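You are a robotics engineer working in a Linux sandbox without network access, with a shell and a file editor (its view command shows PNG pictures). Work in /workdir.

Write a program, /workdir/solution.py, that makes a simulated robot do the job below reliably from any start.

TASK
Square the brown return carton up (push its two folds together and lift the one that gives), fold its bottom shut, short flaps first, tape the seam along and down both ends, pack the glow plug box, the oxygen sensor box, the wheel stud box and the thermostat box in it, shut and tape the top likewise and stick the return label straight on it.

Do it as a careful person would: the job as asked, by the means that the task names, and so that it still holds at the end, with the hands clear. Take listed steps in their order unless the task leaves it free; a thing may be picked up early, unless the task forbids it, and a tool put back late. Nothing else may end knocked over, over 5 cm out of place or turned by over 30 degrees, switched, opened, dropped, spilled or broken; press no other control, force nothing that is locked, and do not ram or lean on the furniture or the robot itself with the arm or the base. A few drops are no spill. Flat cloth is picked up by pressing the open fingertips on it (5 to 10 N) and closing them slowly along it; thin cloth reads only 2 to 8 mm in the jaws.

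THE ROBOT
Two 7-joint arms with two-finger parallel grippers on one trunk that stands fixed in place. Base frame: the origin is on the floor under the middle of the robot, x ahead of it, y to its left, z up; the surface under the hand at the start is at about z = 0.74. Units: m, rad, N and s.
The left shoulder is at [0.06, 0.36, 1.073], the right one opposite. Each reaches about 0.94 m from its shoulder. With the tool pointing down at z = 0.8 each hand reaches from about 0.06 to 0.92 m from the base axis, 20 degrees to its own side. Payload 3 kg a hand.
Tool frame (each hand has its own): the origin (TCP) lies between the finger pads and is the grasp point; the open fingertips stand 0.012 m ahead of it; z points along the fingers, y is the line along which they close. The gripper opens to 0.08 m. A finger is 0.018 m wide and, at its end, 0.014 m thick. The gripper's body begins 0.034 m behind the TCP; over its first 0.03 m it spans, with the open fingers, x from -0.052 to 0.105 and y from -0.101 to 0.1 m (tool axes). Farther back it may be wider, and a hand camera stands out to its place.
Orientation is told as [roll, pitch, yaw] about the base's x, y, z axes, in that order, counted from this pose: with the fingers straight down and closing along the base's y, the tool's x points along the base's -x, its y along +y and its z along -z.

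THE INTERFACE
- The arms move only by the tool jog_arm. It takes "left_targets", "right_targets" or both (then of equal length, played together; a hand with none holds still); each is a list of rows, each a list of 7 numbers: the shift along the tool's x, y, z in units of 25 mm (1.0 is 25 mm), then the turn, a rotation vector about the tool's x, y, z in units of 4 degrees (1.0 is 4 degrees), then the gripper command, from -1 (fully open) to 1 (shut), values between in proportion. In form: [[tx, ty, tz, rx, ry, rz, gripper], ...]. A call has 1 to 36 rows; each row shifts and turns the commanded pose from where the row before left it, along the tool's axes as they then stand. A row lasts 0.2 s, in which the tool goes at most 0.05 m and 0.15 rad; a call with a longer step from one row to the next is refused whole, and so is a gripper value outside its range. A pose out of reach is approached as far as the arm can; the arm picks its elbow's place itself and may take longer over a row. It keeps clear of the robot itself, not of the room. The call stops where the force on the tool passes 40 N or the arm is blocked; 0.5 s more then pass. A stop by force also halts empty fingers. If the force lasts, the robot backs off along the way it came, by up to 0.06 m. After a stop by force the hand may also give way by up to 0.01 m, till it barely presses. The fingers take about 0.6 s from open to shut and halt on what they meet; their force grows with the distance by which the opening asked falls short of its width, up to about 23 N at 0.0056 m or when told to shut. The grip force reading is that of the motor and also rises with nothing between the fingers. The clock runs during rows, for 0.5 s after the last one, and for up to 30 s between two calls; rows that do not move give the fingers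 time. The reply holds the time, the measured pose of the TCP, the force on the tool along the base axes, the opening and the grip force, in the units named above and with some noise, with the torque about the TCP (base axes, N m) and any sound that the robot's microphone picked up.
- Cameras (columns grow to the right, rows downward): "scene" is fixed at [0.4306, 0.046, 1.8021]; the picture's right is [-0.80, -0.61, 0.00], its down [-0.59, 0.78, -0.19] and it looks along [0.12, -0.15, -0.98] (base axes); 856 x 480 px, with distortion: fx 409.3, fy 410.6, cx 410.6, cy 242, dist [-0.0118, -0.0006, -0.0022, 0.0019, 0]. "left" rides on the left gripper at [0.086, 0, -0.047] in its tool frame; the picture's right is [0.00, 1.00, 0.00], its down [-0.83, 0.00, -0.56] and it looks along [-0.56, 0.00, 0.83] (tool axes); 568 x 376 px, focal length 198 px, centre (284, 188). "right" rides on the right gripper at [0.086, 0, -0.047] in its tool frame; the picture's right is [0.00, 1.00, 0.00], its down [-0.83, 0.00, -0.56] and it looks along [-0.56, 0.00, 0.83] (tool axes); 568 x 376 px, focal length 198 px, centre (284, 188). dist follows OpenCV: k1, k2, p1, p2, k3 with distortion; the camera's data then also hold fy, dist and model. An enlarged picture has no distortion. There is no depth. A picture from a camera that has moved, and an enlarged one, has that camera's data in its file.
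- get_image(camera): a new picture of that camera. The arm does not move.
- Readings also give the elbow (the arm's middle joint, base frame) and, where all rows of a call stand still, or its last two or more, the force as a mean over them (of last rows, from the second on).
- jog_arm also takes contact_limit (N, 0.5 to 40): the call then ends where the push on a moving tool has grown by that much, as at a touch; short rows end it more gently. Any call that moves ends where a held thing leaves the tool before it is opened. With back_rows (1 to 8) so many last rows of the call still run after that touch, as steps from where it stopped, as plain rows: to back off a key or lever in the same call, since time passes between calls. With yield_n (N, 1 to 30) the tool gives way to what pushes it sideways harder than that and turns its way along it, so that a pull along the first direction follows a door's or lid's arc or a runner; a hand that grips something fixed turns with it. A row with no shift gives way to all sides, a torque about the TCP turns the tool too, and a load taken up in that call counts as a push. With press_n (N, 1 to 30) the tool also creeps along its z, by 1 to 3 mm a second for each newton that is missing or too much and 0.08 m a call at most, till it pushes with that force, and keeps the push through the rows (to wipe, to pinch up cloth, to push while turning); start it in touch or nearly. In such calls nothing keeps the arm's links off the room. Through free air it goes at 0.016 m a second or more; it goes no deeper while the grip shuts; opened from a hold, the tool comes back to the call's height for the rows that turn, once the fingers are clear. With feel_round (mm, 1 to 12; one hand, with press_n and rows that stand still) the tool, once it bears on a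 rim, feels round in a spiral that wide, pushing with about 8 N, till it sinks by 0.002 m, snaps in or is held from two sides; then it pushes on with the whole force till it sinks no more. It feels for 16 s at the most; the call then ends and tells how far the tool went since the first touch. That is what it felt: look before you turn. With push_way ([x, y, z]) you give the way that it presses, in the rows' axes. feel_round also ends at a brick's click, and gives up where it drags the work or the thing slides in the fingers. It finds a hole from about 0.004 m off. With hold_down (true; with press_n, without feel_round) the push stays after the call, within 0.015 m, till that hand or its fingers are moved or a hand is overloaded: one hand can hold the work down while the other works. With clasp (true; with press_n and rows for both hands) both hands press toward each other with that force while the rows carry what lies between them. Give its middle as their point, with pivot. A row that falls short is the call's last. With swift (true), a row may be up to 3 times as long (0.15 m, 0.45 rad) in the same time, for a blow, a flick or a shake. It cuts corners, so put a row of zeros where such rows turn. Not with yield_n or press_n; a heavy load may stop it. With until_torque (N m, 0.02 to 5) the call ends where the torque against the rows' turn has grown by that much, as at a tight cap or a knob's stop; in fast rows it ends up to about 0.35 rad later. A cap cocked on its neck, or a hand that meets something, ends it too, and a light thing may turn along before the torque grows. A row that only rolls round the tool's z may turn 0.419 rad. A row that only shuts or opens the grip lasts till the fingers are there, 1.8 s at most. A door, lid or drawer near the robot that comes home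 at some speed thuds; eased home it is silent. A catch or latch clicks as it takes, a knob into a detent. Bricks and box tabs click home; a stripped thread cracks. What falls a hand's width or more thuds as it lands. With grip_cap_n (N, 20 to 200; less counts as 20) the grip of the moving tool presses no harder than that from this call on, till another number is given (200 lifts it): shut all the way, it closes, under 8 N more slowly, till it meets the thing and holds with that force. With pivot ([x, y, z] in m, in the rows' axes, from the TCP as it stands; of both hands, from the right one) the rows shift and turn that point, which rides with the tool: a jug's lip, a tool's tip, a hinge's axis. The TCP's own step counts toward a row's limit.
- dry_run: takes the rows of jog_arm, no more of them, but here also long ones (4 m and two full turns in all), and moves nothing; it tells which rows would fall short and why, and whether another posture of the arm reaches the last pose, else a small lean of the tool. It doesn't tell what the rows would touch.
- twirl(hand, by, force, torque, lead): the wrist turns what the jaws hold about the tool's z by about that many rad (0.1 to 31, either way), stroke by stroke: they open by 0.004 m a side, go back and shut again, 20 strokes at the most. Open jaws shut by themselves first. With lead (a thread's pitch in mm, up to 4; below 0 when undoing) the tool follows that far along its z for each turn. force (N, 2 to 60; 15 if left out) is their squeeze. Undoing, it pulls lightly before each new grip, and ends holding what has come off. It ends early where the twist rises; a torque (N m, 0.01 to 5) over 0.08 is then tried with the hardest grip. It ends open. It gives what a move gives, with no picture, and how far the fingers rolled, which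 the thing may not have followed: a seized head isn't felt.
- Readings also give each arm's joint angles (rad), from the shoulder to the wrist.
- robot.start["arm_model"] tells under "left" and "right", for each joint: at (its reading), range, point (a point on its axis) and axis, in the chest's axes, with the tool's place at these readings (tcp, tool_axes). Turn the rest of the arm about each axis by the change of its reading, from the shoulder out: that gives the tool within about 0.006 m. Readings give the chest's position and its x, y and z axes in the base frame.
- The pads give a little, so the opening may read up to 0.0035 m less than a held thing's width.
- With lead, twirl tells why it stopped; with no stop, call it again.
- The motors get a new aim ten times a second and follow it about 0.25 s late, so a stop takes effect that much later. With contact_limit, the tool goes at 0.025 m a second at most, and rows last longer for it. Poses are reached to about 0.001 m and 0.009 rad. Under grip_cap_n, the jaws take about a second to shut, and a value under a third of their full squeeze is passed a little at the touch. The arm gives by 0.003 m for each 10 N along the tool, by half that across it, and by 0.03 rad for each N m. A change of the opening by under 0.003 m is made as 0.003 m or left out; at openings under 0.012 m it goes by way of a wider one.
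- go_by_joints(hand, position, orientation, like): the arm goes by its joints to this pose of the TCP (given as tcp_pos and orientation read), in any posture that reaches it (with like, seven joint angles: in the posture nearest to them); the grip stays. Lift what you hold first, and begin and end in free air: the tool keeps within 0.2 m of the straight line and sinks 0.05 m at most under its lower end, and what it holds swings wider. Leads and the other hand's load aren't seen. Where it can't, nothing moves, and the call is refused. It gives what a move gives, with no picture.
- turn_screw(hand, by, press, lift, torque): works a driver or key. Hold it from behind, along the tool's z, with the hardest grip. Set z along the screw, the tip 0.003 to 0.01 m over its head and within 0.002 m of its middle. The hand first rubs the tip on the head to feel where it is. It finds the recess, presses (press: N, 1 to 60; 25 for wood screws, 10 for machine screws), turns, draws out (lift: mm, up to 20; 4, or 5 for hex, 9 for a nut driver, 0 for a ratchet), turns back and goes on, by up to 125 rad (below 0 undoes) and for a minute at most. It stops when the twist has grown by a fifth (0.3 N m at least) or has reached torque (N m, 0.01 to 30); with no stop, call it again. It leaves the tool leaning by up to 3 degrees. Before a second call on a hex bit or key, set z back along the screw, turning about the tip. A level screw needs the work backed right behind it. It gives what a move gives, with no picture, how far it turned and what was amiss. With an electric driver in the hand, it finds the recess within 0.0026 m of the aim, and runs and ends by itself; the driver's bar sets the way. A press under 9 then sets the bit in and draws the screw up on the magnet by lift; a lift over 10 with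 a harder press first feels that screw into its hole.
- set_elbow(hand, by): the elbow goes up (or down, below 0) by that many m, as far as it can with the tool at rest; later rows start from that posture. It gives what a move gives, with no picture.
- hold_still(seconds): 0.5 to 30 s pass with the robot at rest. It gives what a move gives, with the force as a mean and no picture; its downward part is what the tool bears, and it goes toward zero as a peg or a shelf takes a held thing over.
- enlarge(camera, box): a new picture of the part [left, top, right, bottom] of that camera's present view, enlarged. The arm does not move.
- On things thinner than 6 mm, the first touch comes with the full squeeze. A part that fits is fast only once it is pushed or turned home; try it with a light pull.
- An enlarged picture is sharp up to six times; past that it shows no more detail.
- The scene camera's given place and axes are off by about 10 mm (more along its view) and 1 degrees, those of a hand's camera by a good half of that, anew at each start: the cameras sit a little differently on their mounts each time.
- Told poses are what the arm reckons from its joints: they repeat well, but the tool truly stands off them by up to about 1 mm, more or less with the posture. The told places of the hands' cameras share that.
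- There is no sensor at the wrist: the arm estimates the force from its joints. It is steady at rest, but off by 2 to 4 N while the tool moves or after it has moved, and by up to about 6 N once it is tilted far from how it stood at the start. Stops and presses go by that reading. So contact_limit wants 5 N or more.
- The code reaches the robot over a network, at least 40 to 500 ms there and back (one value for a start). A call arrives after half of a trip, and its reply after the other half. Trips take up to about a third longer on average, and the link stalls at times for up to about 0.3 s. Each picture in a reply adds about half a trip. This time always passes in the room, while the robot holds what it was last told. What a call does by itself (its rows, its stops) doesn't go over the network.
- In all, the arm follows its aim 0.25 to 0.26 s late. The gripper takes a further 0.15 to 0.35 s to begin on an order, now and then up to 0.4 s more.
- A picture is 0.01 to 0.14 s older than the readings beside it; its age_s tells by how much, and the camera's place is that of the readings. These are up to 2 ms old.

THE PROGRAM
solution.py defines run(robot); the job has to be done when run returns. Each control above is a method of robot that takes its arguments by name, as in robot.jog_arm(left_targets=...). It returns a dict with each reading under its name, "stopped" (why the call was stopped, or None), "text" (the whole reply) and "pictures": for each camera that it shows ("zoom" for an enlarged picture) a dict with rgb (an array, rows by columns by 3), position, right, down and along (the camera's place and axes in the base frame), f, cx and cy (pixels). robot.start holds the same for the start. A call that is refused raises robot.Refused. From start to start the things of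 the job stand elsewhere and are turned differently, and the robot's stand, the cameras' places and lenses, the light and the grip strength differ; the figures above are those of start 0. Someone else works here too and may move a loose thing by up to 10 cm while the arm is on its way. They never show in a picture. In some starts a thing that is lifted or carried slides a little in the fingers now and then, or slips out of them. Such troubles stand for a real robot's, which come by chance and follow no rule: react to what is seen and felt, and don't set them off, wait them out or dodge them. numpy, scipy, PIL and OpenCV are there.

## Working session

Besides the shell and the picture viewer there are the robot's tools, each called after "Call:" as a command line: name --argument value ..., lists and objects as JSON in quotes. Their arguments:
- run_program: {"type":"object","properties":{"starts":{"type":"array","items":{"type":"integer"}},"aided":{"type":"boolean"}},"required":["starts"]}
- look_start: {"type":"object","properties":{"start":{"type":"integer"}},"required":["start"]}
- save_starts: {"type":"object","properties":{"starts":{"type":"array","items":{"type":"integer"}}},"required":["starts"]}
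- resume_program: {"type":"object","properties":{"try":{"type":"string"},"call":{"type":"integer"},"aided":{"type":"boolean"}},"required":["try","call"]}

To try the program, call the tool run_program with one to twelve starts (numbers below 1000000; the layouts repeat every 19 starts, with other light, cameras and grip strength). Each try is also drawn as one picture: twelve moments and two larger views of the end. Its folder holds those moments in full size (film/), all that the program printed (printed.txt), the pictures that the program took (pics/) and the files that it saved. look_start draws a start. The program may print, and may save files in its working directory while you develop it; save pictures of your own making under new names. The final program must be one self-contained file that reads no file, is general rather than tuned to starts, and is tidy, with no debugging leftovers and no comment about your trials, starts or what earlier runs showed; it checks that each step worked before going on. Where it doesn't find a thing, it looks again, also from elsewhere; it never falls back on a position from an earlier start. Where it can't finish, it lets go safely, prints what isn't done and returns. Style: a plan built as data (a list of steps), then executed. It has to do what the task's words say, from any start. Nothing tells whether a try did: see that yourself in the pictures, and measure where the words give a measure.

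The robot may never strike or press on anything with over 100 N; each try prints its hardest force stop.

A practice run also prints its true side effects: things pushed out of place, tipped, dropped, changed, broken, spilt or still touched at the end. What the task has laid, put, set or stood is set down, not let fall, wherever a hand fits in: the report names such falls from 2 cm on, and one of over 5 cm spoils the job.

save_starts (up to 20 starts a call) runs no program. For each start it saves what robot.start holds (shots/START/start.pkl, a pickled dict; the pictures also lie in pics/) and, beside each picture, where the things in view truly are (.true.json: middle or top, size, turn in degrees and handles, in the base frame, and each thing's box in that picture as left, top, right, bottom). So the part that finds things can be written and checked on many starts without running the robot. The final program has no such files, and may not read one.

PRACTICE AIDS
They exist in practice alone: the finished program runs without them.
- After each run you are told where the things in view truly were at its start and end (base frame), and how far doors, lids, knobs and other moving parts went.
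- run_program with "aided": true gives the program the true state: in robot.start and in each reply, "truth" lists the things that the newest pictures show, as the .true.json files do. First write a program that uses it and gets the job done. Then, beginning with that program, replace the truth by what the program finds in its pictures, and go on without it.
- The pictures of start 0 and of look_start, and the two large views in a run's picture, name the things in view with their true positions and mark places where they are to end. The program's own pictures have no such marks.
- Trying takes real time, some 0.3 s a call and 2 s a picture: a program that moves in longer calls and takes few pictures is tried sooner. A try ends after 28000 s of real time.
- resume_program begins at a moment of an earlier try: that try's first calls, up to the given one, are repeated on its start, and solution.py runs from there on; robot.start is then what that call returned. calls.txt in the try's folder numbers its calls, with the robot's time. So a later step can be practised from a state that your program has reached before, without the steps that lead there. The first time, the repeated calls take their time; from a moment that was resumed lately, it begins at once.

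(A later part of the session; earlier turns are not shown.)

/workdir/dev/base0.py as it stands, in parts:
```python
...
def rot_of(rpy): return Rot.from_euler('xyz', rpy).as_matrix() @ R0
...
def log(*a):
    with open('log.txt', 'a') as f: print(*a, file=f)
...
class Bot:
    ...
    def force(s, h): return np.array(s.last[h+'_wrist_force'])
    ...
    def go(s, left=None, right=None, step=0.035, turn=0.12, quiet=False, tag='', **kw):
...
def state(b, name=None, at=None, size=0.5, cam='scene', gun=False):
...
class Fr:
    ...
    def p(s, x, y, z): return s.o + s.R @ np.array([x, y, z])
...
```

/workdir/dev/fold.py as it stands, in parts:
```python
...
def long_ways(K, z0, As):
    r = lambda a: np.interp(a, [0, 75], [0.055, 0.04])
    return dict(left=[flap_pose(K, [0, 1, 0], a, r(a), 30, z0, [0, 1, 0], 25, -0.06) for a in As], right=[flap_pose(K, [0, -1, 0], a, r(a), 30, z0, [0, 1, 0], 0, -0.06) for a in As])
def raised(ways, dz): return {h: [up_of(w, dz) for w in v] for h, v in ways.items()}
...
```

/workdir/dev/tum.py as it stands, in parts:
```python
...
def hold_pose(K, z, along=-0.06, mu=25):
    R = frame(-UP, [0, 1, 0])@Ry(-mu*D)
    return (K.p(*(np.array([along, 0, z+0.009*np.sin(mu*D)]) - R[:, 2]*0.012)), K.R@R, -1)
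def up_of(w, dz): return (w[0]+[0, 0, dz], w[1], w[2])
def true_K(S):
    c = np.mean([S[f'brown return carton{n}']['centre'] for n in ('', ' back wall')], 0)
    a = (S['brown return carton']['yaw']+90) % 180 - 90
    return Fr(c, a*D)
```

```bash
cd /workdir; ls; ls dev runs; cat dev/base0.py
```

```text
dev
pics
runs
shots
solution.py
start0
view
dev:
L
M
base0.py
e1.py
e2.py
e3.py
e3b.py
e4.py
e5.py
e6.py
fold.py
gun.py
kin.py
layouts.py
mont.py
ortho.py
sq.py
tum.py

runs:
002_start0
003_start0
004_start0
005_start12
006_start12
007_start12
008_start12
009_start12
010_start12
011_start12
012_start12
013_start12
014_start0
015_start0
016_start12
017_start12
018_start12
019_start12
020_start12
021_start12
import numpy as np, cv2, pickle
from scipy.spatial.transform import Rotation as Rot, Slerp
R0 = np.diag([-1.0, 1.0, -1.0])
def rot_of(rpy): return Rot.from_euler('xyz', rpy).as_matrix() @ R0
def rpy_of(R): return Rot.from_matrix(R @ R0.T).as_euler('xyz')
def Rz(a): return Rot.from_euler('z', a).as_matrix()
def Ry(a): return Rot.from_euler('y', a).as_matrix()
def Rx(a): return Rot.from_euler('x', a).as_matrix()
D = np.pi/180
def log(*a):
    with open('log.txt', 'a') as f: print(*a, file=f)
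def frame(z, y):
    z = np.array(z, float); z /= np.linalg.norm(z)
    y = np.array(y, float); y = y - z*(y@z); y /= np.linalg.norm(y)
    return np.column_stack([np.cross(y, z), y, z])
class Bot:
    def __init__(s, robot):
        s.r = robot; s.last = robot.start; s.grip = {'left': -1, 'right': -1}; s.n = 0; s.cmd = {}
        if 'left_tcp_pos' not in s.last: s.last = robot.hold_still(seconds=0.5); s.n = 1
        for h in s.grip:
            g = s.last[h+'_finger_gap']; s.grip[h] = 1 if s.last[h+'_gripper_force']>5 else (-1 if g > 0.078 else 1 - g/0.04)
            s.cmd[h] = s.pose(h)
    def pose(s, h): return np.array(s.last[h+'_tcp_pos']), rot_of(s.last[h+'_orientation'])
    def force(s, h): return np.array(s.last[h+'_wrist_force'])
    def rows(s, h, way, n):
        p, R = s.cmd[h]; out = []
        for k, w in enumerate(way):
            q = p if w[0] is None else np.array(w[0], float); Q = R if w[1] is None else w[1]
            if len(w) > 2 and w[2] is not None: s.grip[h] = w[2]
            rv = Rot.from_matrix(R.T @ Q).as_rotvec()
            m = n[k]
            d = (q-p)/m; dR = Rot.from_rotvec(rv/m).as_matrix()
            for i in range(m):
                out.append([*(R.T@d/0.025), *(rv/m/(4*D)), s.grip[h]]); R = R@dR
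            p = q
        s.cmd[h] = (p, R)
        return [[float(v) for v in r] for r in out]
    def counts(s, h, way, step, turn):
        p, R = s.cmd[h]; out = []
        for w in way:
            q = p if w[0] is None else np.array(w[0], float); Q = R if w[1] is None else w[1]
            rv = Rot.from_matrix(R.T @ Q).as_rotvec()
            out.append(max(1, int(np.ceil(max(np.linalg.norm(q-p)/step, np.linalg.norm(rv)/turn))))); p, R = q, Q
        return out
    def go(s, left=None, right=None, step=0.035, turn=0.12, quiet=False, tag='', **kw):
        ways = {h: (w if isinstance(w, list) else [w]) for h, w in (('left', left), ('right', right)) if w is not None}
        cs = [s.counts(h, w, step, turn) for h, w in ways.items()]
        n = [max(c) for c in zip(*cs)]
        rows = {h: s.rows(h, w, n) for h, w in ways.items()}
        N = sum(n); short = False
        for i in range(0, N, 36):
            s.last = s.r.jog_arm(**{h+'_targets': r[i:i+36] for h, r in rows.items()}, **kw); s.n += 1
            short = short or 'out of reach' in s.last['text']
            if s.last['stopped'] or short: break
        if not quiet: s.say(ways, tag)
        if s.last['stopped'] or short or 'press_n' in kw or 'yield_n' in kw:
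            for h in ways: s.cmd[h] = s.pose(h)
        return s.last
    def call(s, name, **kw):
        s.last = getattr(s.r, name)(**kw); s.n += 1
        if name == 'go_by_joints': s.cmd[kw['hand']] = s.pose(kw['hand'])
        s.say([kw['hand']] if 'hand' in kw else ('left', 'right'), name)
        return s.last
    def say(s, hands=('left', 'right'), tag=''):
        L = s.last
        for h in hands:
            p, R = s.pose(h); e = (p-s.cmd[h][0])*1000; a = Rot.from_matrix(R@s.cmd[h][1].T).as_rotvec()/D
            log(f"#{s.n} {tag} {h[0]} e={np.round(e,1).tolist()} a={np.linalg.norm(a):.1f} F={L[h+'_wrist_force']} gap={L[h+'_finger_gap']} @@ t={L['t']:.1f} p={L[h+'_tcp_pos']} o={np.round(np.array(L[h+'_orientation'])/D,1).tolist()} T={L[h+'_ft_torque']} gf={L[h+'_gripper_force']} q={np.round(L[h+'_joint angles'],2).tolist()}".replace(', ', ','))
        extra = [l for l in L['text'].split('\n') if not l.startswith(('t:', 'left_', 'right_', 'chest', 'stops so', 'left joints allow', 'right joints allow'))]
        if extra: log('   !', ' | '.join(extra))
    def pic(s, cam, name=None, box=None):
        o = s.r.get_image(camera=cam) if box is None else s.r.enlarge(camera=cam, box=[int(b) for b in box]); s.n += 1
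        p = o['pictures'][cam if box is None else 'zoom']
        if name:
            cv2.imwrite(f'{name}.png', p['rgb'][:, :, ::-1])
            pickle.dump((p, o.get('truth')), open(f'{name}.pkl', 'wb'))
        s.reply = o
        return p
def project(p, X):
    d = np.array(X, float) - p['position']
    x, y, z = d@p['right'], d@p['down'], d@p['along']
    return np.stack([p['cx'] + p['f']*x/z, p['cy'] + p.get('fy', p['f'])*y/z], -1)
CAM_P = np.array([0.086, 0, -0.047]); CAM_A = np.array([-0.5644, 0, 0.8255])
def view_pose(target, look, dist, ydir):
    C = frame(look, ydir); Ct = frame(CAM_A, [0, 1, 0])
    R = C @ Ct.T
    return np.array(target) - C[:, 2]*dist - R@CAM_P, R
def zoom_at(b, cam, name, X, size):
    p = b.robot_pics[cam] if cam == 'scene' and hasattr(b, 'robot_pics') else b.pic(cam)
    if cam == 'scene': b.robot_pics = {'scene': p}
    u, v = project(p, X); half = p['f']*size/2/((np.array(X)-p['position'])@p['along'])
    H, W = p['rgb'].shape[:2]; k = W/H
    return b.pic(cam, name, [max(0, u-half*k), max(0, v-half), min(W, u+half*k), min(H, v+half)])
def state(b, name=None, at=None, size=0.5, cam='scene', gun=False):
    if at is not None: zoom_at(b, cam, name, at, size)
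    else: b.pic(cam, name)
    s = []
    for t in b.reply.get('truth', []):
        n = t['name']
        if n == 'brown return carton': s.append(f"root={t['centre']} yaw={t['yaw']} tilt={t['tilt']}")
        elif 'now' in t: s.append(''.join(w[0] for w in n.split()[3:])+'=%g' % t['now'])
        elif 'gun' in n and gun: s.append(f"zgun={t['centre']} {t['yaw']} {t['tilt']} h={t.get('handles')}")
    log(f'#{b.n}   S', name, ' '.join(sorted(s)).replace(', ', ','))
    return {t['name']: t for t in b.reply.get('truth', [])}
class Fr:
    def __init__(s, o, a): s.o = np.array([o[0], o[1], 0.74]); s.a = a; s.R = Rz(a)
    def p(s, x, y, z): return s.o + s.R @ np.array([x, y, z])
    def r(s, roll=0, pitch=0, yaw=0): return s.R @ rot_of(np.array([roll, pitch, yaw])*D)
    def tip(s, x, y, z, R, g=None): return (s.p(x, y, z) - R[:, 2]*0.012, R, g)
def things(o): return {t['name']: t for t in o['truth']}
PROFILE = np.array([(0.009, 0.012), (-0.009, 0.012), (0.0105, -0.034), (-0.0105, -0.034), (0.02, -0.036), (-0.02, -0.036), (-0.056, -0.046), (-0.056, -0.085), (0.098, -0.049), (0.111, -0.071), (0.072, -0.062), (0.045, -0.11), (-0.045, -0.11)])

SHOULDER = {'left': np.array([0.06, 0.36, 1.073]), 'right': np.array([0.06, -0.36, 1.073])}
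def reach(h, w):
    d = w[0] - w[1][:, 2]*0.207 - SHOULDER[h]; a = d@w[1][:, 2]; r = np.sqrt(max(0, d@d - a*a))
    return 0.719 - np.hypot(a, r-0.088)
```

```bash
cd /workdir/dev; cat sq.py tum.py fold.py gun.py e5.py e6.py
```

```text
def square_up(b, F, shift=0.10):
    b.go(left=F.tip(0, 0.16, 0.2, F.r(0,0,-90), 1), right=F.tip(0, -0.32, 0.2, F.r(0,0,90), 1), quiet=True)
    def edge(y, z, lean, sgn):
        R = F.r(0, -lean, 90*sgn)
        return (F.p(0, y, z) - R[:, 2]*0.012 + R[:, 0]*0.009, R, 1)
    b.go(left=edge(0.13, 0.03, 10, -1), right=edge(-0.30, 0.03, 0, 1), quiet=True)
    b.go(left=edge(0.128, 0.0045, 10, -1), right=edge(-0.298, 0.002, 0, 1), step=0.01)
    sh = lambda th: -shift*np.clip((th-20)/60, 0, 1)
    def L(th, pre):
        ll = 10; zl = 0.018*np.sin(ll*D)+0.0015
        by = 0.040*np.cos(ll*D)-0.058*np.sin(ll*D); bz = zl+0.058*np.cos(ll*D)+0.040*np.sin(ll*D)
        over = max(0, by + 0.004/np.sin(th*D) - (bz-0.004)/np.tan(th*D)) if th > 30 else 0
        return edge(0.121+over-pre+sh(th), zl, ll, -1)
    def R(th, pre=0, low=0.008):
        t = th*D
        return edge(-0.122-0.17*np.cos(t)-0.002*np.sin(t)+pre+sh(th), 0.004+0.17*np.sin(t)-low, np.interp(th, [70, 95], [0, 10]), 1)
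    def H(th, press=0):
        t = th*D; lam = min(th-105, 20)*D
        rise = min(0.058*np.cos(lam)-0.022*np.sin(lam), 0.058*np.cos(lam)-0.043*np.sin(lam))
        z = 0.008+0.17*np.sin(t) - rise - press
        return edge(-0.12-0.004/np.sin(t)-(z-0.004)/np.tan(t)-shift, z, -lam/D, 1)
    for seq in (((2, 0.015), (3, 0.015), (4, 0.015), (6, 0.012), (8, 0.009), (12, 0.006), (16, 0.004), (22, 0.003), (30, 0.002)), ((40, 0.001), (50, 0.000), (60, 0.000), (70, 0), (80, 0, 0.008), (88, 0, 0.01), (95, 0, 0.012))):
        b.go(left=[L(*s[:2]) for s in seq], right=[R(*s) for s in seq], step=0.004 if seq[0][0] < 5 else 0.01, tag=str(seq[-1][0]))
    state(b)
    for pr in (-0.03, -0.015, -0.008, -0.004, -0.001, 0.002, 0.005):
        b.go(right=H(95, pr), step=0.004, tag=f'hook{pr}'); state(b)
        if b.force('right')[2] > 8: break
    b.press = pr
    b.go(left=edge(0.20-shift, 0.03, 10, -1), step=0.01, quiet=True); b.go(left=edge(0.35, 0.2, 0, -1), quiet=True)
    return H
def overbend(b, F, H):
    b.go(right=[H(t, b.press) for t in (105, 115, 125, 135)], step=0.012, tag='135')
    b.go(right=[H(t, b.press-0.003) for t in (125, 115, 105, 95)]+[H(90, -0.012), F.tip(0, -0.28, 0.14, F.r(0,-15,90)), F.tip(0, -0.34, 0.2, F.r(0,0,90))], step=0.015)
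def stand_up(b, C0, K, skew=10, hand='left'):
    """C0: frame under the lying tube's middle; K: frame under the standing one."""
    sg = 1 if hand == 'left' else -1
    Rt = Rx(skew*D)@rot_of([0, -65*D, 0])
    g = np.array([-0.119, sg*0.122, 0]) + Rx(skew*D)@[0, 0, 0.02]
    def at(phi, o, a, lift=0.0):
        R = Rz(a)@Ry(phi*D); c = np.array(o) + [0, 0, 0.137*np.sin(phi*D)+0.088*np.cos(phi*D)+lift]
        return (c + R@g, R@Rt)
    p, R = at(0, C0.o, C0.a)
    back = C0.R@[-0.05, 0, 0.0]
    b.go(**{hand: [(p+back+[0, 0, 0.14], R@Ry(35*D), -0.2), (p+back*0.8, R)]})
    b.go(**{hand: (p, R)}, step=0.015)
    b.go(**{hand: (p, R, 1)}, tag='shut'); state(b)
    a1 = K.a + 90*D
    b.go(**{hand: [at(ph, C0.o+(K.o-C0.o)*ph/90, C0.a) for ph in (10, 20, 30, 45)]}, step=0.015, turn=0.08, tag='45')
    b.go(**{hand: [at(ph, C0.o+(K.o-C0.o)*ph/90, C0.a) for ph in (60, 70, 80, 90)]}, step=0.015, turn=0.08, tag='90')
    b.go(**{hand: [at(90, K.o, a, 0.002) for a in np.linspace(C0.a, a1, 5)[1:]]+[at(90, K.o, a1)]}, step=0.015, turn=0.08, tag='yaw'); state(b)
    p, R = at(90, K.o, a1)
    b.go(**{hand: [(p, R, 0), (p, R, 0), (p, R, 0), (p-R[:, 2]*0.03+[-0.02, 0, 0.02], R)]}, step=0.02)
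UP = np.array([0, 0, 1.0])
def flap_pose(K, out, a, r, lean, z0, ydir, mu=0, along=0.0):
    """Open hand astride the wall; its inner finger touches the flap's outside."""
    out = np.array(out, float); long = abs(out[1]) > 0.5
    h = out*(0.087 if long else 0.122) + UP*(z0 if long else z0-0.0035) + np.array([along, 0, 0])
    u = UP*np.cos(a*D) - out*np.sin(a*D); n = out*np.cos(a*D) + UP*np.sin(a*D)
    yo = out*np.cos(lean*D) - UP*np.sin(lean*D)
    R = frame(-UP*np.cos(lean*D) - out*np.sin(lean*D), yo*np.sign(out@ydir))@Ry(-mu*D)
    tip = h + u*r + n*(0.002 + 0.007*abs(n@yo) + 0.009*abs(n@R[:, 0]))
    return (K.p(*(tip + yo*0.047 - R[:, 2]*0.012)), K.R@R, -1)
def hold_pose(K, z, along=-0.06, mu=25):
    R = frame(-UP, [0, 1, 0])@Ry(-mu*D)
    return (K.p(*(np.array([along, 0, z+0.009*np.sin(mu*D)]) - R[:, 2]*0.012)), K.R@R, -1)
def up_of(w, dz): return (w[0]+[0, 0, dz], w[1], w[2])
def true_K(S):
    c = np.mean([S[f'brown return carton{n}']['centre'] for n in ('', ' back wall')], 0)
    a = (S['brown return carton']['yaw']+90) % 180 - 90
    return Fr(c, a*D)
def short_ways(K, z0, As):
    r = lambda a: np.interp(a, [0, 90], [0.055, 0.042])
    return dict(left=[flap_pose(K, [-1, 0, 0], a, r(a), 30, z0, [-1, 0, 0]) for a in As], right=[flap_pose(K, [1, 0, 0], a, r(a), 30, z0, [-1, 0, 0]) for a in As])
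def long_ways(K, z0, As):
    r = lambda a: np.interp(a, [0, 75], [0.055, 0.04])
    return dict(left=[flap_pose(K, [0, 1, 0], a, r(a), 30, z0, [0, 1, 0], 25, -0.06) for a in As], right=[flap_pose(K, [0, -1, 0], a, r(a), 30, z0, [0, 1, 0], 0, -0.06) for a in As])
def raised(ways, dz): return {h: [up_of(w, dz) for w in v] for h, v in ways.items()}
def fold(b, K, z0):
    at = K.p(0, 0, z0)
    b.go(**raised(short_ways(K, z0, [-25]), 0.12), quiet=True)
    b.go(**short_ways(K, z0, [-25]), step=0.03)
    b.go(**short_ways(K, z0, [-10, 5, 20, 40, 60, 75, 90]), step=0.01, tag='90'); state(b, 's90', at, 0.6)
    b.go(**short_ways(K, z0, [102, 114]), step=0.008, tag='114'); state(b, 's114', at, 0.6)
    b.go(**short_ways(K, z0, [100, 85, 70]), step=0.008, tag='back')
    b.go(**raised(short_ways(K, z0, [70]), 0.14), quiet=True)
    K = true_K(state(b, 's1', at, 0.6))
    b.go(**raised(long_ways(K, z0, [-25]), 0.12), quiet=True)
    b.go(**long_ways(K, z0, [-25]), step=0.03)
    b.go(**long_ways(K, z0, [-10, 5, 20, 40, 60, 78]), step=0.01, tag='78'); state(b, 'l78', at, 0.6)
    b.go(**long_ways(K, z0, [60, 45]), step=0.01, tag='back')
    b.go(**raised(long_ways(K, z0, [45]), 0.07), quiet=True)
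    b.go(right=([0.5, -0.55, 1.1], rot_of([0, 0, 0])), quiet=True)
    K = true_K(state(b, 'l1', at, 0.6))
    log('RESUME', b.n)
    b.go(left=hold_pose(K, z0+0.08), quiet=True)
    for dz in (0.02, 0.008, 0.003, 0.0, -0.003):
        b.go(left=hold_pose(K, z0+dz), step=0.01, tag=f'hold{dz}'); state(b)
        if b.force('left')[2] > 18: break
    return K
ROLLER = np.array([0.1415, -0.0505, 0.0]); GRIP = np.array([-0.050, -0.017, -0.002])
GRASP = rot_of([0, -20*D, 0])
def gun_axes(d, psi):
    d = np.array(d, float); up = np.array([0, 0, 1.0]); c, s = np.cos(psi*D), np.sin(psi*D)
    gx = -(c*up + s*d); gy = -c*d + s*up
    return np.column_stack([gx, gy, np.cross(gx, gy)])
def gun_pose(roller, d, psi):
    G = gun_axes(d, psi)
    return (np.array(roller) + G@(GRIP-ROLLER), G@GRASP, 1)
def gun_log(b, name=None, at=None, size=0.4, cam='scene'):
    S = state(b, name, at, size, cam)
    g = S.get('red tape gun')
    if g:
        p, R = b.pose('right')
        log('      gun in tool: centre', np.round(R.T@(np.array(g['centre'])-p)*1000).tolist(), 'handle', np.round(R.T@(np.array(g['handles'][0])-p)*1000).tolist(), 'foot', g['foot_top_z'])
    for n, t in S.items():
        if 'tape' in n and 'gun' not in n and 'roll' not in n: log('      ', t)
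    return S
def take_gun(b, g):
    G = Rz(g['yaw']*D); p = np.array(g['centre']) + G@GRIP; R = G@GRASP
    b.go(right=[(p+[0, 0, 0.2], R, -0.3), (p+[0, 0, 0.04], R)], quiet=True)
    b.go(right=(p, R), step=0.012)
    b.go(right=(p, R, 1), tag='shut')
    b.gun_home = (p, R)
    b.go(right=(p+[0, 0, 0.03], R), step=0.008, tag='lift')
def run(robot):
    b = Bot(robot)
    T = things(robot.start)
    c = T['brown return carton']
    F = Fr(c['centre'], (c['yaw']+90)*D)
    H = square_up(b, F)
    overbend(b, F, H)
    b.go(right=([0.48, -0.55, 1.05], rot_of([0, 0, 0])), left=([0.5, 0.15, 1.1], rot_of([0, 0, 0])), quiet=True)
    S = state(b)
    c = S['brown return carton']; F = Fr(c['centre'], (c['yaw']+90)*D); skew = 90-S['brown return carton left wall']['now']
    C0 = Fr(F.p(0, -0.085*np.sin(skew*D), 0), F.a); K = Fr([0.595, -0.23], -48*D)
    stand_up(b, C0, K, skew, 'right')
    b.go(right=([0.6, -0.5, 1.14], rot_of([0, 0, 0])), quiet=True)
    K = true_K(state(b, 'up', K.p(0, 0, 0.1), 0.6)); log('K', K.o, K.a/D, 'RESUME', b.n)
    fold(b, K, 0.1865)
    state(b, 'held', K.p(0, 0, 0.15), 0.5); state(b, 'heldl', cam='left')
def run(robot):
    b = Bot(robot)
    K = Fr([0.610, -0.222], -60*D); z0 = 0.1865
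    def ways(As, r=0.036):
        return dict(left=[flap_pose(K, [-1, 0, 0], a, r, 25, z0, [-1, 0, 0]) for a in As], right=[flap_pose(K, [1, 0, 0], a, r, 25, z0, [-1, 0, 0]) for a in As])
    def back():
        b.go(**ways([100, 80, 60, 35]), step=0.008, quiet=True); state(b, None)
    state(b)
    b.call('hold_still', seconds=25); state(b)
    back()
    b.call('hold_still', seconds=10); state(b)
    for top, wait in ((130, 0), (150, 0), (150, 0), (150, 10), (170, 0)):
        b.go(**ways([60, 80, 100, 115, top]), step=0.008, tag=f'top{top}')
        if wait: b.call('hold_still', seconds=wait)
        state(b)
        b.go(**ways([115]), step=0.008, quiet=True)
        back()
    b.go(**ways([0], 0.05), step=0.008, quiet=True); state(b)
```

```bash
cd /workdir; ls runs/021_start12 runs/020_start12; cat runs/021_start12/calls.txt | cut -c1-150 | tail -70; ./dev/L 2>/dev/null | tail -60; cat dev/L dev/M
```

```text
runs/020_start12:
calls.txt
film
film.png
held.pkl
held.png
heldl.pkl
heldl.png
l1.pkl
l1.png
l78.pkl
l78.png
log.txt
pics
printed.txt
s1.pkl
s1.png
s114.pkl
s114.png
s90.pkl
s90.png
solution.py
up.pkl
up.png

runs/021_start12:
calls.txt
film
film.png
log.txt
pics
printed.txt
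solution.py
9 20.2 s jog_arm
10 20.3 s get_image
11 21.4 s jog_arm
12 21.4 s get_image
13 22.5 s jog_arm
14 22.6 s get_image
15 23.4 s jog_arm
16 23.5 s get_image
17 24.4 s jog_arm
18 24.4 s get_image
19 25.3 s jog_arm
20 25.4 s get_image
21 27.0 s jog_arm
22 30.2 s jog_arm
23 32.4 s jog_arm
24 36.9 s jog_arm
25 41.4 s jog_arm
26 41.5 s get_image
27 45.5 s jog_arm
28 46.6 s jog_arm
29 48.0 s jog_arm
30 48.1 s get_image
31 51.6 s jog_arm
32 54.8 s jog_arm
33 58.0 s jog_arm
34 58.0 s get_image
35 60.3 s jog_arm
36 63.0 s jog_arm
37 63.1 s get_image
38 63.3 s enlarge
39 66.4 s jog_arm
40 68.0 s jog_arm
41 71.2 s jog_arm
42 71.2 s enlarge
43 72.3 s jog_arm
44 72.4 s get_image
45 98.1 s hold_still
46 98.2 s get_image
47 100.6 s jog_arm
48 100.7 s get_image
49 111.3 s hold_still
50 111.4 s get_image
51 114.3 s jog_arm
52 114.3 s get_image
53 115.4 s jog_arm
54 117.8 s jog_arm
55 117.9 s get_image
56 120.9 s jog_arm
57 121.0 s get_image
58 122.2 s jog_arm
59 124.6 s jog_arm
60 124.7 s get_image
61 127.8 s jog_arm
62 127.9 s get_image
63 129.1 s jog_arm
64 131.5 s jog_arm
65 131.6 s get_image
66 134.6 s jog_arm
67 145.2 s hold_still
68 145.3 s get_image
69 146.6 s jog_arm
70 148.9 s jog_arm
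71 149.0 s get_image
72 152.5 s jog_arm
73 152.6 s get_image
74 154.2 s jog_arm
75 156.6 s jog_arm
76 156.7 s get_image
77 158.1 s jog_arm
78 158.2 s get_image
#1   S None bbf=-1.4 btf=0.3 bw=92.2 fbf=-1.5 lbf=106.1 ltf=0 lw=87.8 rbf=108.1 root=[0.531,-0.263,0.876] yaw=-60.0 tilt=90 rw=87.8
#2 hold_still l e=[-0.7,0.3,-0.9] a=0.3 F=[0.9,-3.6,3.6] gap=0.0799
#2 hold_still r e=[-0.1,-0.1,-0.4] a=0.1 F=[-3.0,0.5,3.9] gap=0.0799
#3   S None bbf=-1.3 btf=0.1 bw=92.3 fbf=-1.5 lbf=107.8 ltf=0 lw=87.7 rbf=108.8 root=[0.531,-0.263,0.876] yaw=-60.0 tilt=90 rw=87.7
#5   S None bbf=-1.3 bw=92.4 fbf=-1.5 ftf=0.3 lbf=64.7 ltf=0 lw=87.6 rbf=65.2 root=[0.532,-0.261,0.876] yaw=-60.0 tilt=90 rtf=-0
#6 hold_still l e=[-1.7,0.9,-3.4] a=0.8 F=[1.8,-2.8,-1.4] gap=0.0799
#6 hold_still r e=[-0.3,-0.4,-2.3] a=0.3 F=[-3.3,1.1,-1.7] gap=0.0799
#7   S None bbf=-1.3 bw=92.4 fbf=-1.5 ftf=0.3 lbf=64.7 ltf=0 lw=87.6 rbf=65.2 root=[0.532,-0.261,0.876] yaw=-60.0 tilt=90 rtf=-0
#8 top130 l e=[-1.0,0.9,-0.1] a=0.1 F=[-0.5,-1.0,6.7] gap=0.0799
#8 top130 r e=[-0.2,-0.7,0.7] a=0.2 F=[-3.7,2.9,5.5] gap=0.0799
#9   S None bbf=-1.3 bw=92.3 fbf=-1.5 ftf=0.4 lbf=128.9 ltf=0 lw=87.7 rbf=129.6 root=[0.532,-0.262,0.876] yaw=-60.0 tilt=90 rw=87.7
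#12   S None bbf=-1.3 bw=92.3 fbf=-1.4 ftf=0.5 lbf=70.1 ltf=0 lw=87.7 rbf=70.6 root=[0.532,-0.261,0.876] yaw=-60.0 tilt=90 rtf=-0
#13 top150 l e=[-0.7,-0.0,-0.4] a=0.1 F=[1.2,-3.2,4.2] gap=0.0799
#13 top150 r e=[-0.5,0.3,-0.3] a=0.2 F=[-2.4,4.5,3.8] gap=0.0799
#14   S None bbf=-1.3 bw=92.2 fbf=-1.4 lbf=147.6 ltf=0 lw=87.8 rbf=151 root=[0.532,-0.261,0.876] yaw=-61.0 tilt=90 rtf=-0 rw=87.8
#17   S None bbf=-1.3 bw=92.3 fbf=-1.4 ftf=0.6 lbf=77.6 ltf=0 lw=87.7 rbf=79 root=[0.532,-0.261,0.876] yaw=-61.0 tilt=90 rtf=-0
#18 top150 l e=[-1.1,0.8,-0.5] a=0.1 F=[-0.4,-3.4,3.7] gap=0.0799
#18 top150 r e=[-0.8,1.3,-1.0] a=0.2 F=[-1.2,2.3,3.4] gap=0.0799
#19   S None bbf=-1.3 bw=92.4 fbf=-1.4 lbf=149 ltf=0 lw=87.6 rbf=150.4 root=[0.532,-0.261,0.876] yaw=-61.0 tilt=90 rtf=-0 rw=87.6
#22   S None bbf=-1.3 bw=92.3 fbf=-1.4 lbf=89.8 ltf=0 lw=87.7 rbf=87.8 root=[0.531,-0.259,0.876] yaw=-61.0 tilt=90 rtf=-0 rw=87.7
#23 top150 l e=[-1.0,0.7,-0.8] a=0.2 F=[0.2,-3.2,4.9] gap=0.0799
#23 top150 r e=[-0.1,0.4,-0.8] a=0.2 F=[-4.4,4.3,4.2] gap=0.0799
#24 hold_still l e=[-1.0,0.6,-1.0] a=0.2 F=[0.4,-3.2,4.7] gap=0.0799
#24 hold_still r e=[-0.1,0.3,-0.9] a=0.2 F=[-3.9,4.2,3.8] gap=0.0799
#25   S None bbf=-1.3 bw=92.3 fbf=-1.4 lbf=147 ltf=0 lw=87.7 rbf=154.3 root=[0.531,-0.259,0.876] yaw=-61.0 tilt=90 rtf=-0 rw=87.7
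#28   S None bbf=-1.3 bw=92.3 fbf=-1.4 ftf=0.9 lbf=96 ltf=0 lw=87.7 rbf=96.8 root=[0.531,-0.259,0.876] yaw=-61.0 tilt=90 rw=87.7
#29 top170 l e=[0.1,-1.0,1.6] a=0.2 F=[5.0,-9.6,5.8] gap=0.0799
#29 top170 r e=[-1.2,5.6,2.1] a=0.2 F=[-10.0,10.9,10.0] gap=0.0802
#30   S None bbf=-1.3 bw=91.9 fbf=-1.4 lbf=172 ltf=0 lw=88.1 rbf=172 root=[0.533,-0.261,0.876] yaw=-60.0 tilt=90 rtf=-0 rw=88.1
#33   S None bbf=-1.3 bw=92.3 fbf=-1.4 ftf=0.6 lbf=102.4 ltf=0 lw=87.7 rbf=102.6 root=[0.531,-0.26,0.876] yaw=-61.0 tilt=90 rw=87.7
#35   S None bbf=-1.3 bw=92.3 fbf=-1.4 ftf=0.6 lbf=102.4 ltf=0 lw=87.7 rbf=102.6 root=[0.531,-0.26,0.876] yaw=-61.0 tilt=90 rw=87.7
#!/bin/bash
# show the newest run's log (short form); L -v for long
d=$(ls -d /workdir/runs/*/ | tail -1)
if [ "$1" = "-v" ]; then cat $d/log.txt; else sed 's/ @@.*//' $d/log.txt; fi
#!/bin/bash
# montage of the newest run: M cols width names...
d=$(ls -d /workdir/runs/*/ | tail -1); c=$1; w=$2; shift 2; cd $d
fs=""; for n in "$@"; do fs="$fs $n.png"; done
/workdir/dev/mont.py /workdir/view/a.png $c $w $fs
```

View /workdir/start0/pics/000_scene.png

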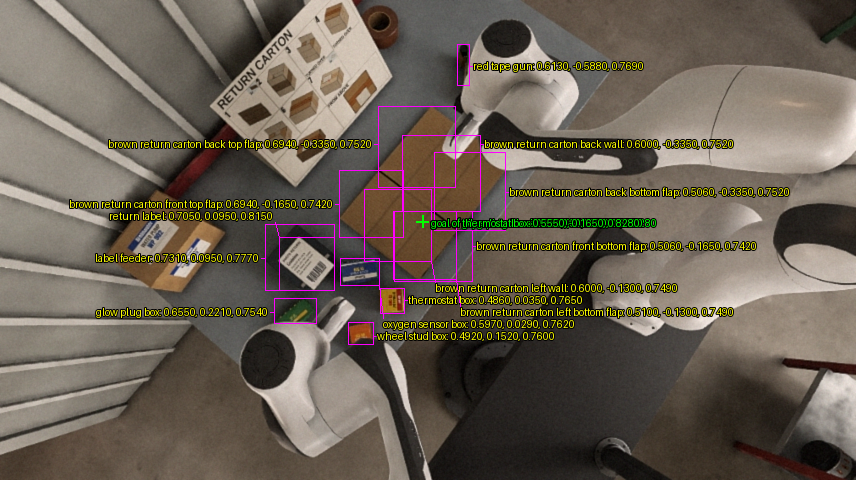

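```bash
cd /workdir/dev; cat > e7.py <<'EOF'
def run(robot):
    b = Bot(robot)
    K = Fr([0.610, -0.222], -60*D); z0 = 0.1865; at = K.p(0, 0, z0)
    b.go(left=up_of((*b.cmd['left'], -1), 0.14), right=up_of((*b.cmd['right'], -1), 0.14), quiet=True)
    K = true_K(state(b, 's1', at, 0.6)); log('K', K.o, K.a/D)
    b.go(**raised(long_ways(K, z0, [-25]), 0.12), quiet=True)
    b.go(**long_ways(K, z0, [-25]), step=0.03)
    b.go(**long_ways(K, z0, [-10, 5, 20, 40, 60, 78]), step=0.01, tag='78'); state(b, 'l78', at, 0.6)
    b.go(**long_ways(K, z0, [85, 90]), step=0.01, tag='90'); state(b, 'l90', at, 0.6)
    log('RESUME', b.n)
    b.go(**long_ways(K, z0, [60, 45]), step=0.01, tag='back')
    b.go(**raised(long_ways(K, z0, [45]), 0.07), quiet=True)
    b.go(right=([0.5, -0.55, 1.1], rot_of([0, 0, 0])), quiet=True)
    K = true_K(state(b, 'l1', at, 0.6))
    log('RESUME', b.n)
    b.go(left=hold_pose(K, z0+0.08), quiet=True)
    for dz in (0.02, 0.008, 0.003, 0.0, -0.003):
        b.go(left=hold_pose(K, z0+dz), step=0.01, tag=f'hold{dz}'); state(b)
        if b.force('left')[2] > 18: break
    S = state(b, 'held', K.p(0, 0, 0.15), 0.5); state(b, 'heldl', cam='left')
    S = state(b, 'all')
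    for t in S.values(): log(t)
EOF
cat base0.py sq.py tum.py fold.py gun.py e7.py > ../solution.py
```

```text
(no output)
```

Call:
resume_program --try "021_start12" --call 77 --aided true

```text
start 12: the program ran to its end; ended at 185 s after 27 calls; force stops 0; side effects: pr carton back bottom is still touched; pr carton front bottom is still touched; picture: runs/022_start12/film.png
truly, at the start (base frame, m): brown return carton middle [0.596, -0.26, 0.742], turned -98.0 degrees; glow plug box middle [0.579, 0.056, 0.754], turned -21.0 degrees; brown return carton inside top [0.552, -0.253, 0.828], turned -98.0 degrees; oxygen sensor box middle [0.533, 0.187, 0.762], turned 28.0 degrees; wheel stud box middle [0.679, -0.04, 0.76], turned 98.0 degrees; thermostat box middle [0.667, 0.234, 0.765], turned -20.0 degrees; return label middle [0.792, 0.004, 0.815], turned -116.0 degrees; brown return carton left wall middle [0.601, -0.225, 0.749], turned to 2.0 degrees (shut 90.0, open 0.0); brown return carton left bottom flap middle [0.512, -0.212, 0.749], turned to 0.0 degrees (shut 90.0, open 0.0); brown return carton front bottom flap middle [0.503, -0.246, 0.742], turned to 0.0 degrees (shut 90.0, open 0.0); brown return carton back wall middle [0.571, -0.428, 0.752], turned to 178.0 degrees (shut 90.0, open 0.0); brown return carton back bottom flap middle [0.479, -0.414, 0.752], turned to 0.0 degrees (shut 90.0, open 0.0); brown return carton left top flap middle [0.69, -0.238, 0.749], turned to 0.0 degrees (shut 90.0, open 0.0); brown return carton front top flap middle [0.689, -0.274, 0.742], turned to 0.0 degrees (shut 90.0, open 0.0); brown return carton back top flap middle [0.664, -0.442, 0.752], turned to 0.0 degrees (shut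 90.0, open 0.0); label feeder middle [0.815, -0.007, 0.777], turned -116.0 degrees
truly, at the end (base frame, m): brown return carton middle [0.532, -0.259, 0.876], turned -60.0 degrees; glow plug box middle [0.579, 0.056, 0.754], turned -21.0 degrees; brown return carton inside top [0.607, -0.216, 0.921], turned -60.0 degrees; oxygen sensor box middle [0.533, 0.187, 0.762], turned 28.0 degrees; wheel stud box middle [0.679, -0.04, 0.76], turned 98.0 degrees; thermostat box middle [0.667, 0.234, 0.765], turned -20.0 degrees; return label middle [0.792, 0.004, 0.815], turned -116.0 degrees; brown return carton left bottom flap middle [0.568, -0.152, 0.92], turned to 94.9 degrees (shut 90.0, open 0.0); brown return carton front bottom flap middle [0.569, -0.238, 0.931], turned to 85.5 degrees (shut 90.0, open 0.0); brown return carton back bottom flap middle [0.649, -0.2, 0.931], turned to 85.3 degrees (shut 90.0, open 0.0); brown return carton left wall middle [0.549, -0.113, 0.876], turned to 87.7 degrees (shut 90.0, open 0.0); brown return carton back wall middle [0.686, -0.179, 0.876], turned to 92.3 degrees (shut 90.0, open 0.0); brown return carton right bottom flap middle [0.65, -0.287, 0.917], turned to 98.6 degrees (shut 90.0, open 0.0); brown return carton left top flap middle [0.549, -0.113, 0.787], turned to 0.0 degrees (shut 90.0, open 0.0); brown return carton front top flap middle [0.532, -0.259, 0.783], turned to 0.8 degrees (shut 90.0, open 0.0); brown return carton back top flap middle [0.685, -0.18, 0.783], turned to 1.1 degrees (shut 90.0, open 0.0)
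truly, parts that move: brown return carton left wall turns from 90 (shut) to 0 (open) degrees: 2 at the start, 2 to 88.1 on the way, 87.7 at the end; brown return carton left bottom flap turns from 90 (shut) to 0 (open) degrees: 0 at the start, 0 to 172 on the way, 94.9 at the end; brown return carton front bottom flap turns from 90 (shut) to 0 (open) degrees: 0 at the start, -1.5 to 85.5 on the way, 85.5 at the end; brown return carton back wall turns from 90 (shut) to 0 (open) degrees: 178 at the start, 91.9 to 178 on the way, 92.3 at the end; brown return carton back bottom flap turns from 90 (shut) to 0 (open) degrees: 0 at the start, -1.4 to 85.3 on the way, 85.3 at the end; brown return carton left top flap turns from 90 (shut) to 0 (open) degrees: 0 at the start, 0 to 0 on the way, 0 at the end; brown return carton front top flap turns from 90 (shut) to 0 (open) degrees: 0 at the start, 0 to 1.8 on the way, 0.8 at the end; brown return carton back top flap turns from 90 (shut) to 0 (open) degrees: 0 at the start, -0.2 to 1.1 on the way, 1.1 at the end
```

```bash
cd /workdir; ./dev/L | cut -c1-400 | grep -v "^{" ; ./dev/L | grep "^{" | grep -i -E "gun|inside|goal|label"; ./dev/M 3 600 s1 l78 l90 l1 held heldl
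```

```text
#3   S s1 bbf=-1.3 bw=92.3 fbf=-1.4 ftf=0.6 lbf=102.4 ltf=0 lw=87.7 rbf=102.6 root=[0.531,-0.26,0.876] yaw=-61.0 tilt=90 rtf=-0 rw=87.7
K [ 0.6085 -0.2205  0.74  ] -60.99999999999999
#5  l e=[-0.2,-0.0,1.0] a=0.3 F=[0.3,-1.6,-0.3] gap=0.0799
#5  r e=[-0.5,-0.6,-1.0] a=0.3 F=[-1.9,2.3,0.7] gap=0.0799
#6 78 l e=[0.1,-0.4,7.5] a=0.8 F=[0.4,-5.2,10.5] gap=0.0799
#6 78 r e=[1.3,0.4,4.7] a=1.2 F=[0.2,3.9,8.1] gap=0.0799
#7   S l78 bbf=64.6 btf=-0.2 bw=92.3 fbf=70.2 ftf=1.8 lbf=94.9 ltf=0 lw=87.7 rbf=98.6 root=[0.531,-0.26,0.876] yaw=-61.0 tilt=90
#8 90 l e=[-0.5,-0.6,6.5] a=0.6 F=[-2.4,-3.4,9.9] gap=0.0799
#8 90 r e=[1.2,0.8,4.6] a=1.0 F=[0.9,4.7,8.0] gap=0.0799
#9   S l90 bbf=78 btf=-0.2 bw=92.3 fbf=81.4 ftf=1.8 lbf=94.9 ltf=0 lw=87.7 rbf=98.6 root=[0.531,-0.26,0.876] yaw=-61.0 tilt=90
RESUME 9
#10 back l e=[-0.1,0.4,0.1] a=0.1 F=[1.3,-0.3,-3.1] gap=0.0799
#10 back r e=[-0.8,-0.7,-1.0] a=0.3 F=[-0.9,3.2,-1.6] gap=0.0799
#13   S l1 bbf=38.2 btf=0.4 bw=92.3 fbf=40 lbf=94.9 ltf=0 lw=87.7 rbf=98.6 root=[0.531,-0.26,0.876] yaw=-60.0 tilt=90 rw=87.7
RESUME 13
#15 hold0.02 l e=[0.5,-0.2,5.9] a=0.4 F=[0.0,-1.6,8.7] gap=0.0799
#16   S None bbf=63.6 bw=92.3 fbf=62.1 ftf=0.8 lbf=94.9 ltf=0 lw=87.7 rbf=98.6 root=[0.532,-0.26,0.876] yaw=-60.0 tilt=90 rw=87.7
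#17 hold0.008 l e=[0.4,-0.3,7.6] a=0.4 F=[-0.4,-3.2,14.1] gap=0.0792
#18   S None bbf=73.8 bw=92.3 fbf=72.8 ftf=0.7 lbf=94.9 ltf=0 lw=87.7 rbf=98.6 root=[0.532,-0.259,0.876] yaw=-60.0 tilt=90 rw=87.7
#19 hold0.003 l e=[0.9,-0.2,8.8] a=0.4 F=[1.0,-1.7,14.9] gap=0.0789
#20   S None bbf=77.9 bw=92.3 fbf=77.6 ftf=0.7 lbf=94.9 ltf=0 lw=87.7 rbf=98.6 root=[0.532,-0.259,0.876] yaw=-60.0 tilt=90 rw=87.7
#21 hold0.0 l e=[0.7,-0.2,9.0] a=0.4 F=[0.9,-1.4,14.5] gap=0.0785
#22   S None bbf=81.1 bw=92.3 fbf=80.9 ftf=0.7 lbf=94.9 ltf=0 lw=87.7 rbf=98.6 root=[0.532,-0.259,0.876] yaw=-60.0 tilt=90 rw=87.7
#23 hold-0.003 l e=[0.9,0.0,8.8] a=0.4 F=[0.2,-2.2,14.5] gap=0.0782
#24   S None bbf=85 bw=92.3 fbf=85.1 ftf=0.7 lbf=94.9 ltf=0 lw=87.7 rbf=98.6 root=[0.532,-0.259,0.876] yaw=-60.0 tilt=90 rw=87.7
#25   S held bbf=85 btf=1.1 bw=92.3 fbf=85.3 ftf=0.8 lbf=94.9 ltf=0 lw=87.7 rbf=98.6 root=[0.532,-0.259,0.876] yaw=-60.0 tilt=90 rw=87.7
#26   S heldl bbf=85.2 btf=1.1 bw=92.3 fbf=85.4 ftf=0.8 lbf=94.9 ltf=0 lw=87.7 rbf=98.6 root=[0.532,-0.259,0.876] yaw=-60.0 tilt=90 rw=87.7
#27   S all bbf=85.2 btf=1.1 bw=92.3 fbf=85.4 ftf=0.8 lbf=94.9 ltf=0 lw=87.7 rbf=98.6 root=[0.532,-0.259,0.876] yaw=-60.0 tilt=90 rw=87.7
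{'name': 'return label', 'centre': [0.792, 0.004, 0.815], 'size': [0.076, 0.114, 0.0], 'yaw': -116.0, 'tilt': 0, 'foot_top_z': [0.814, 0.816]}
```

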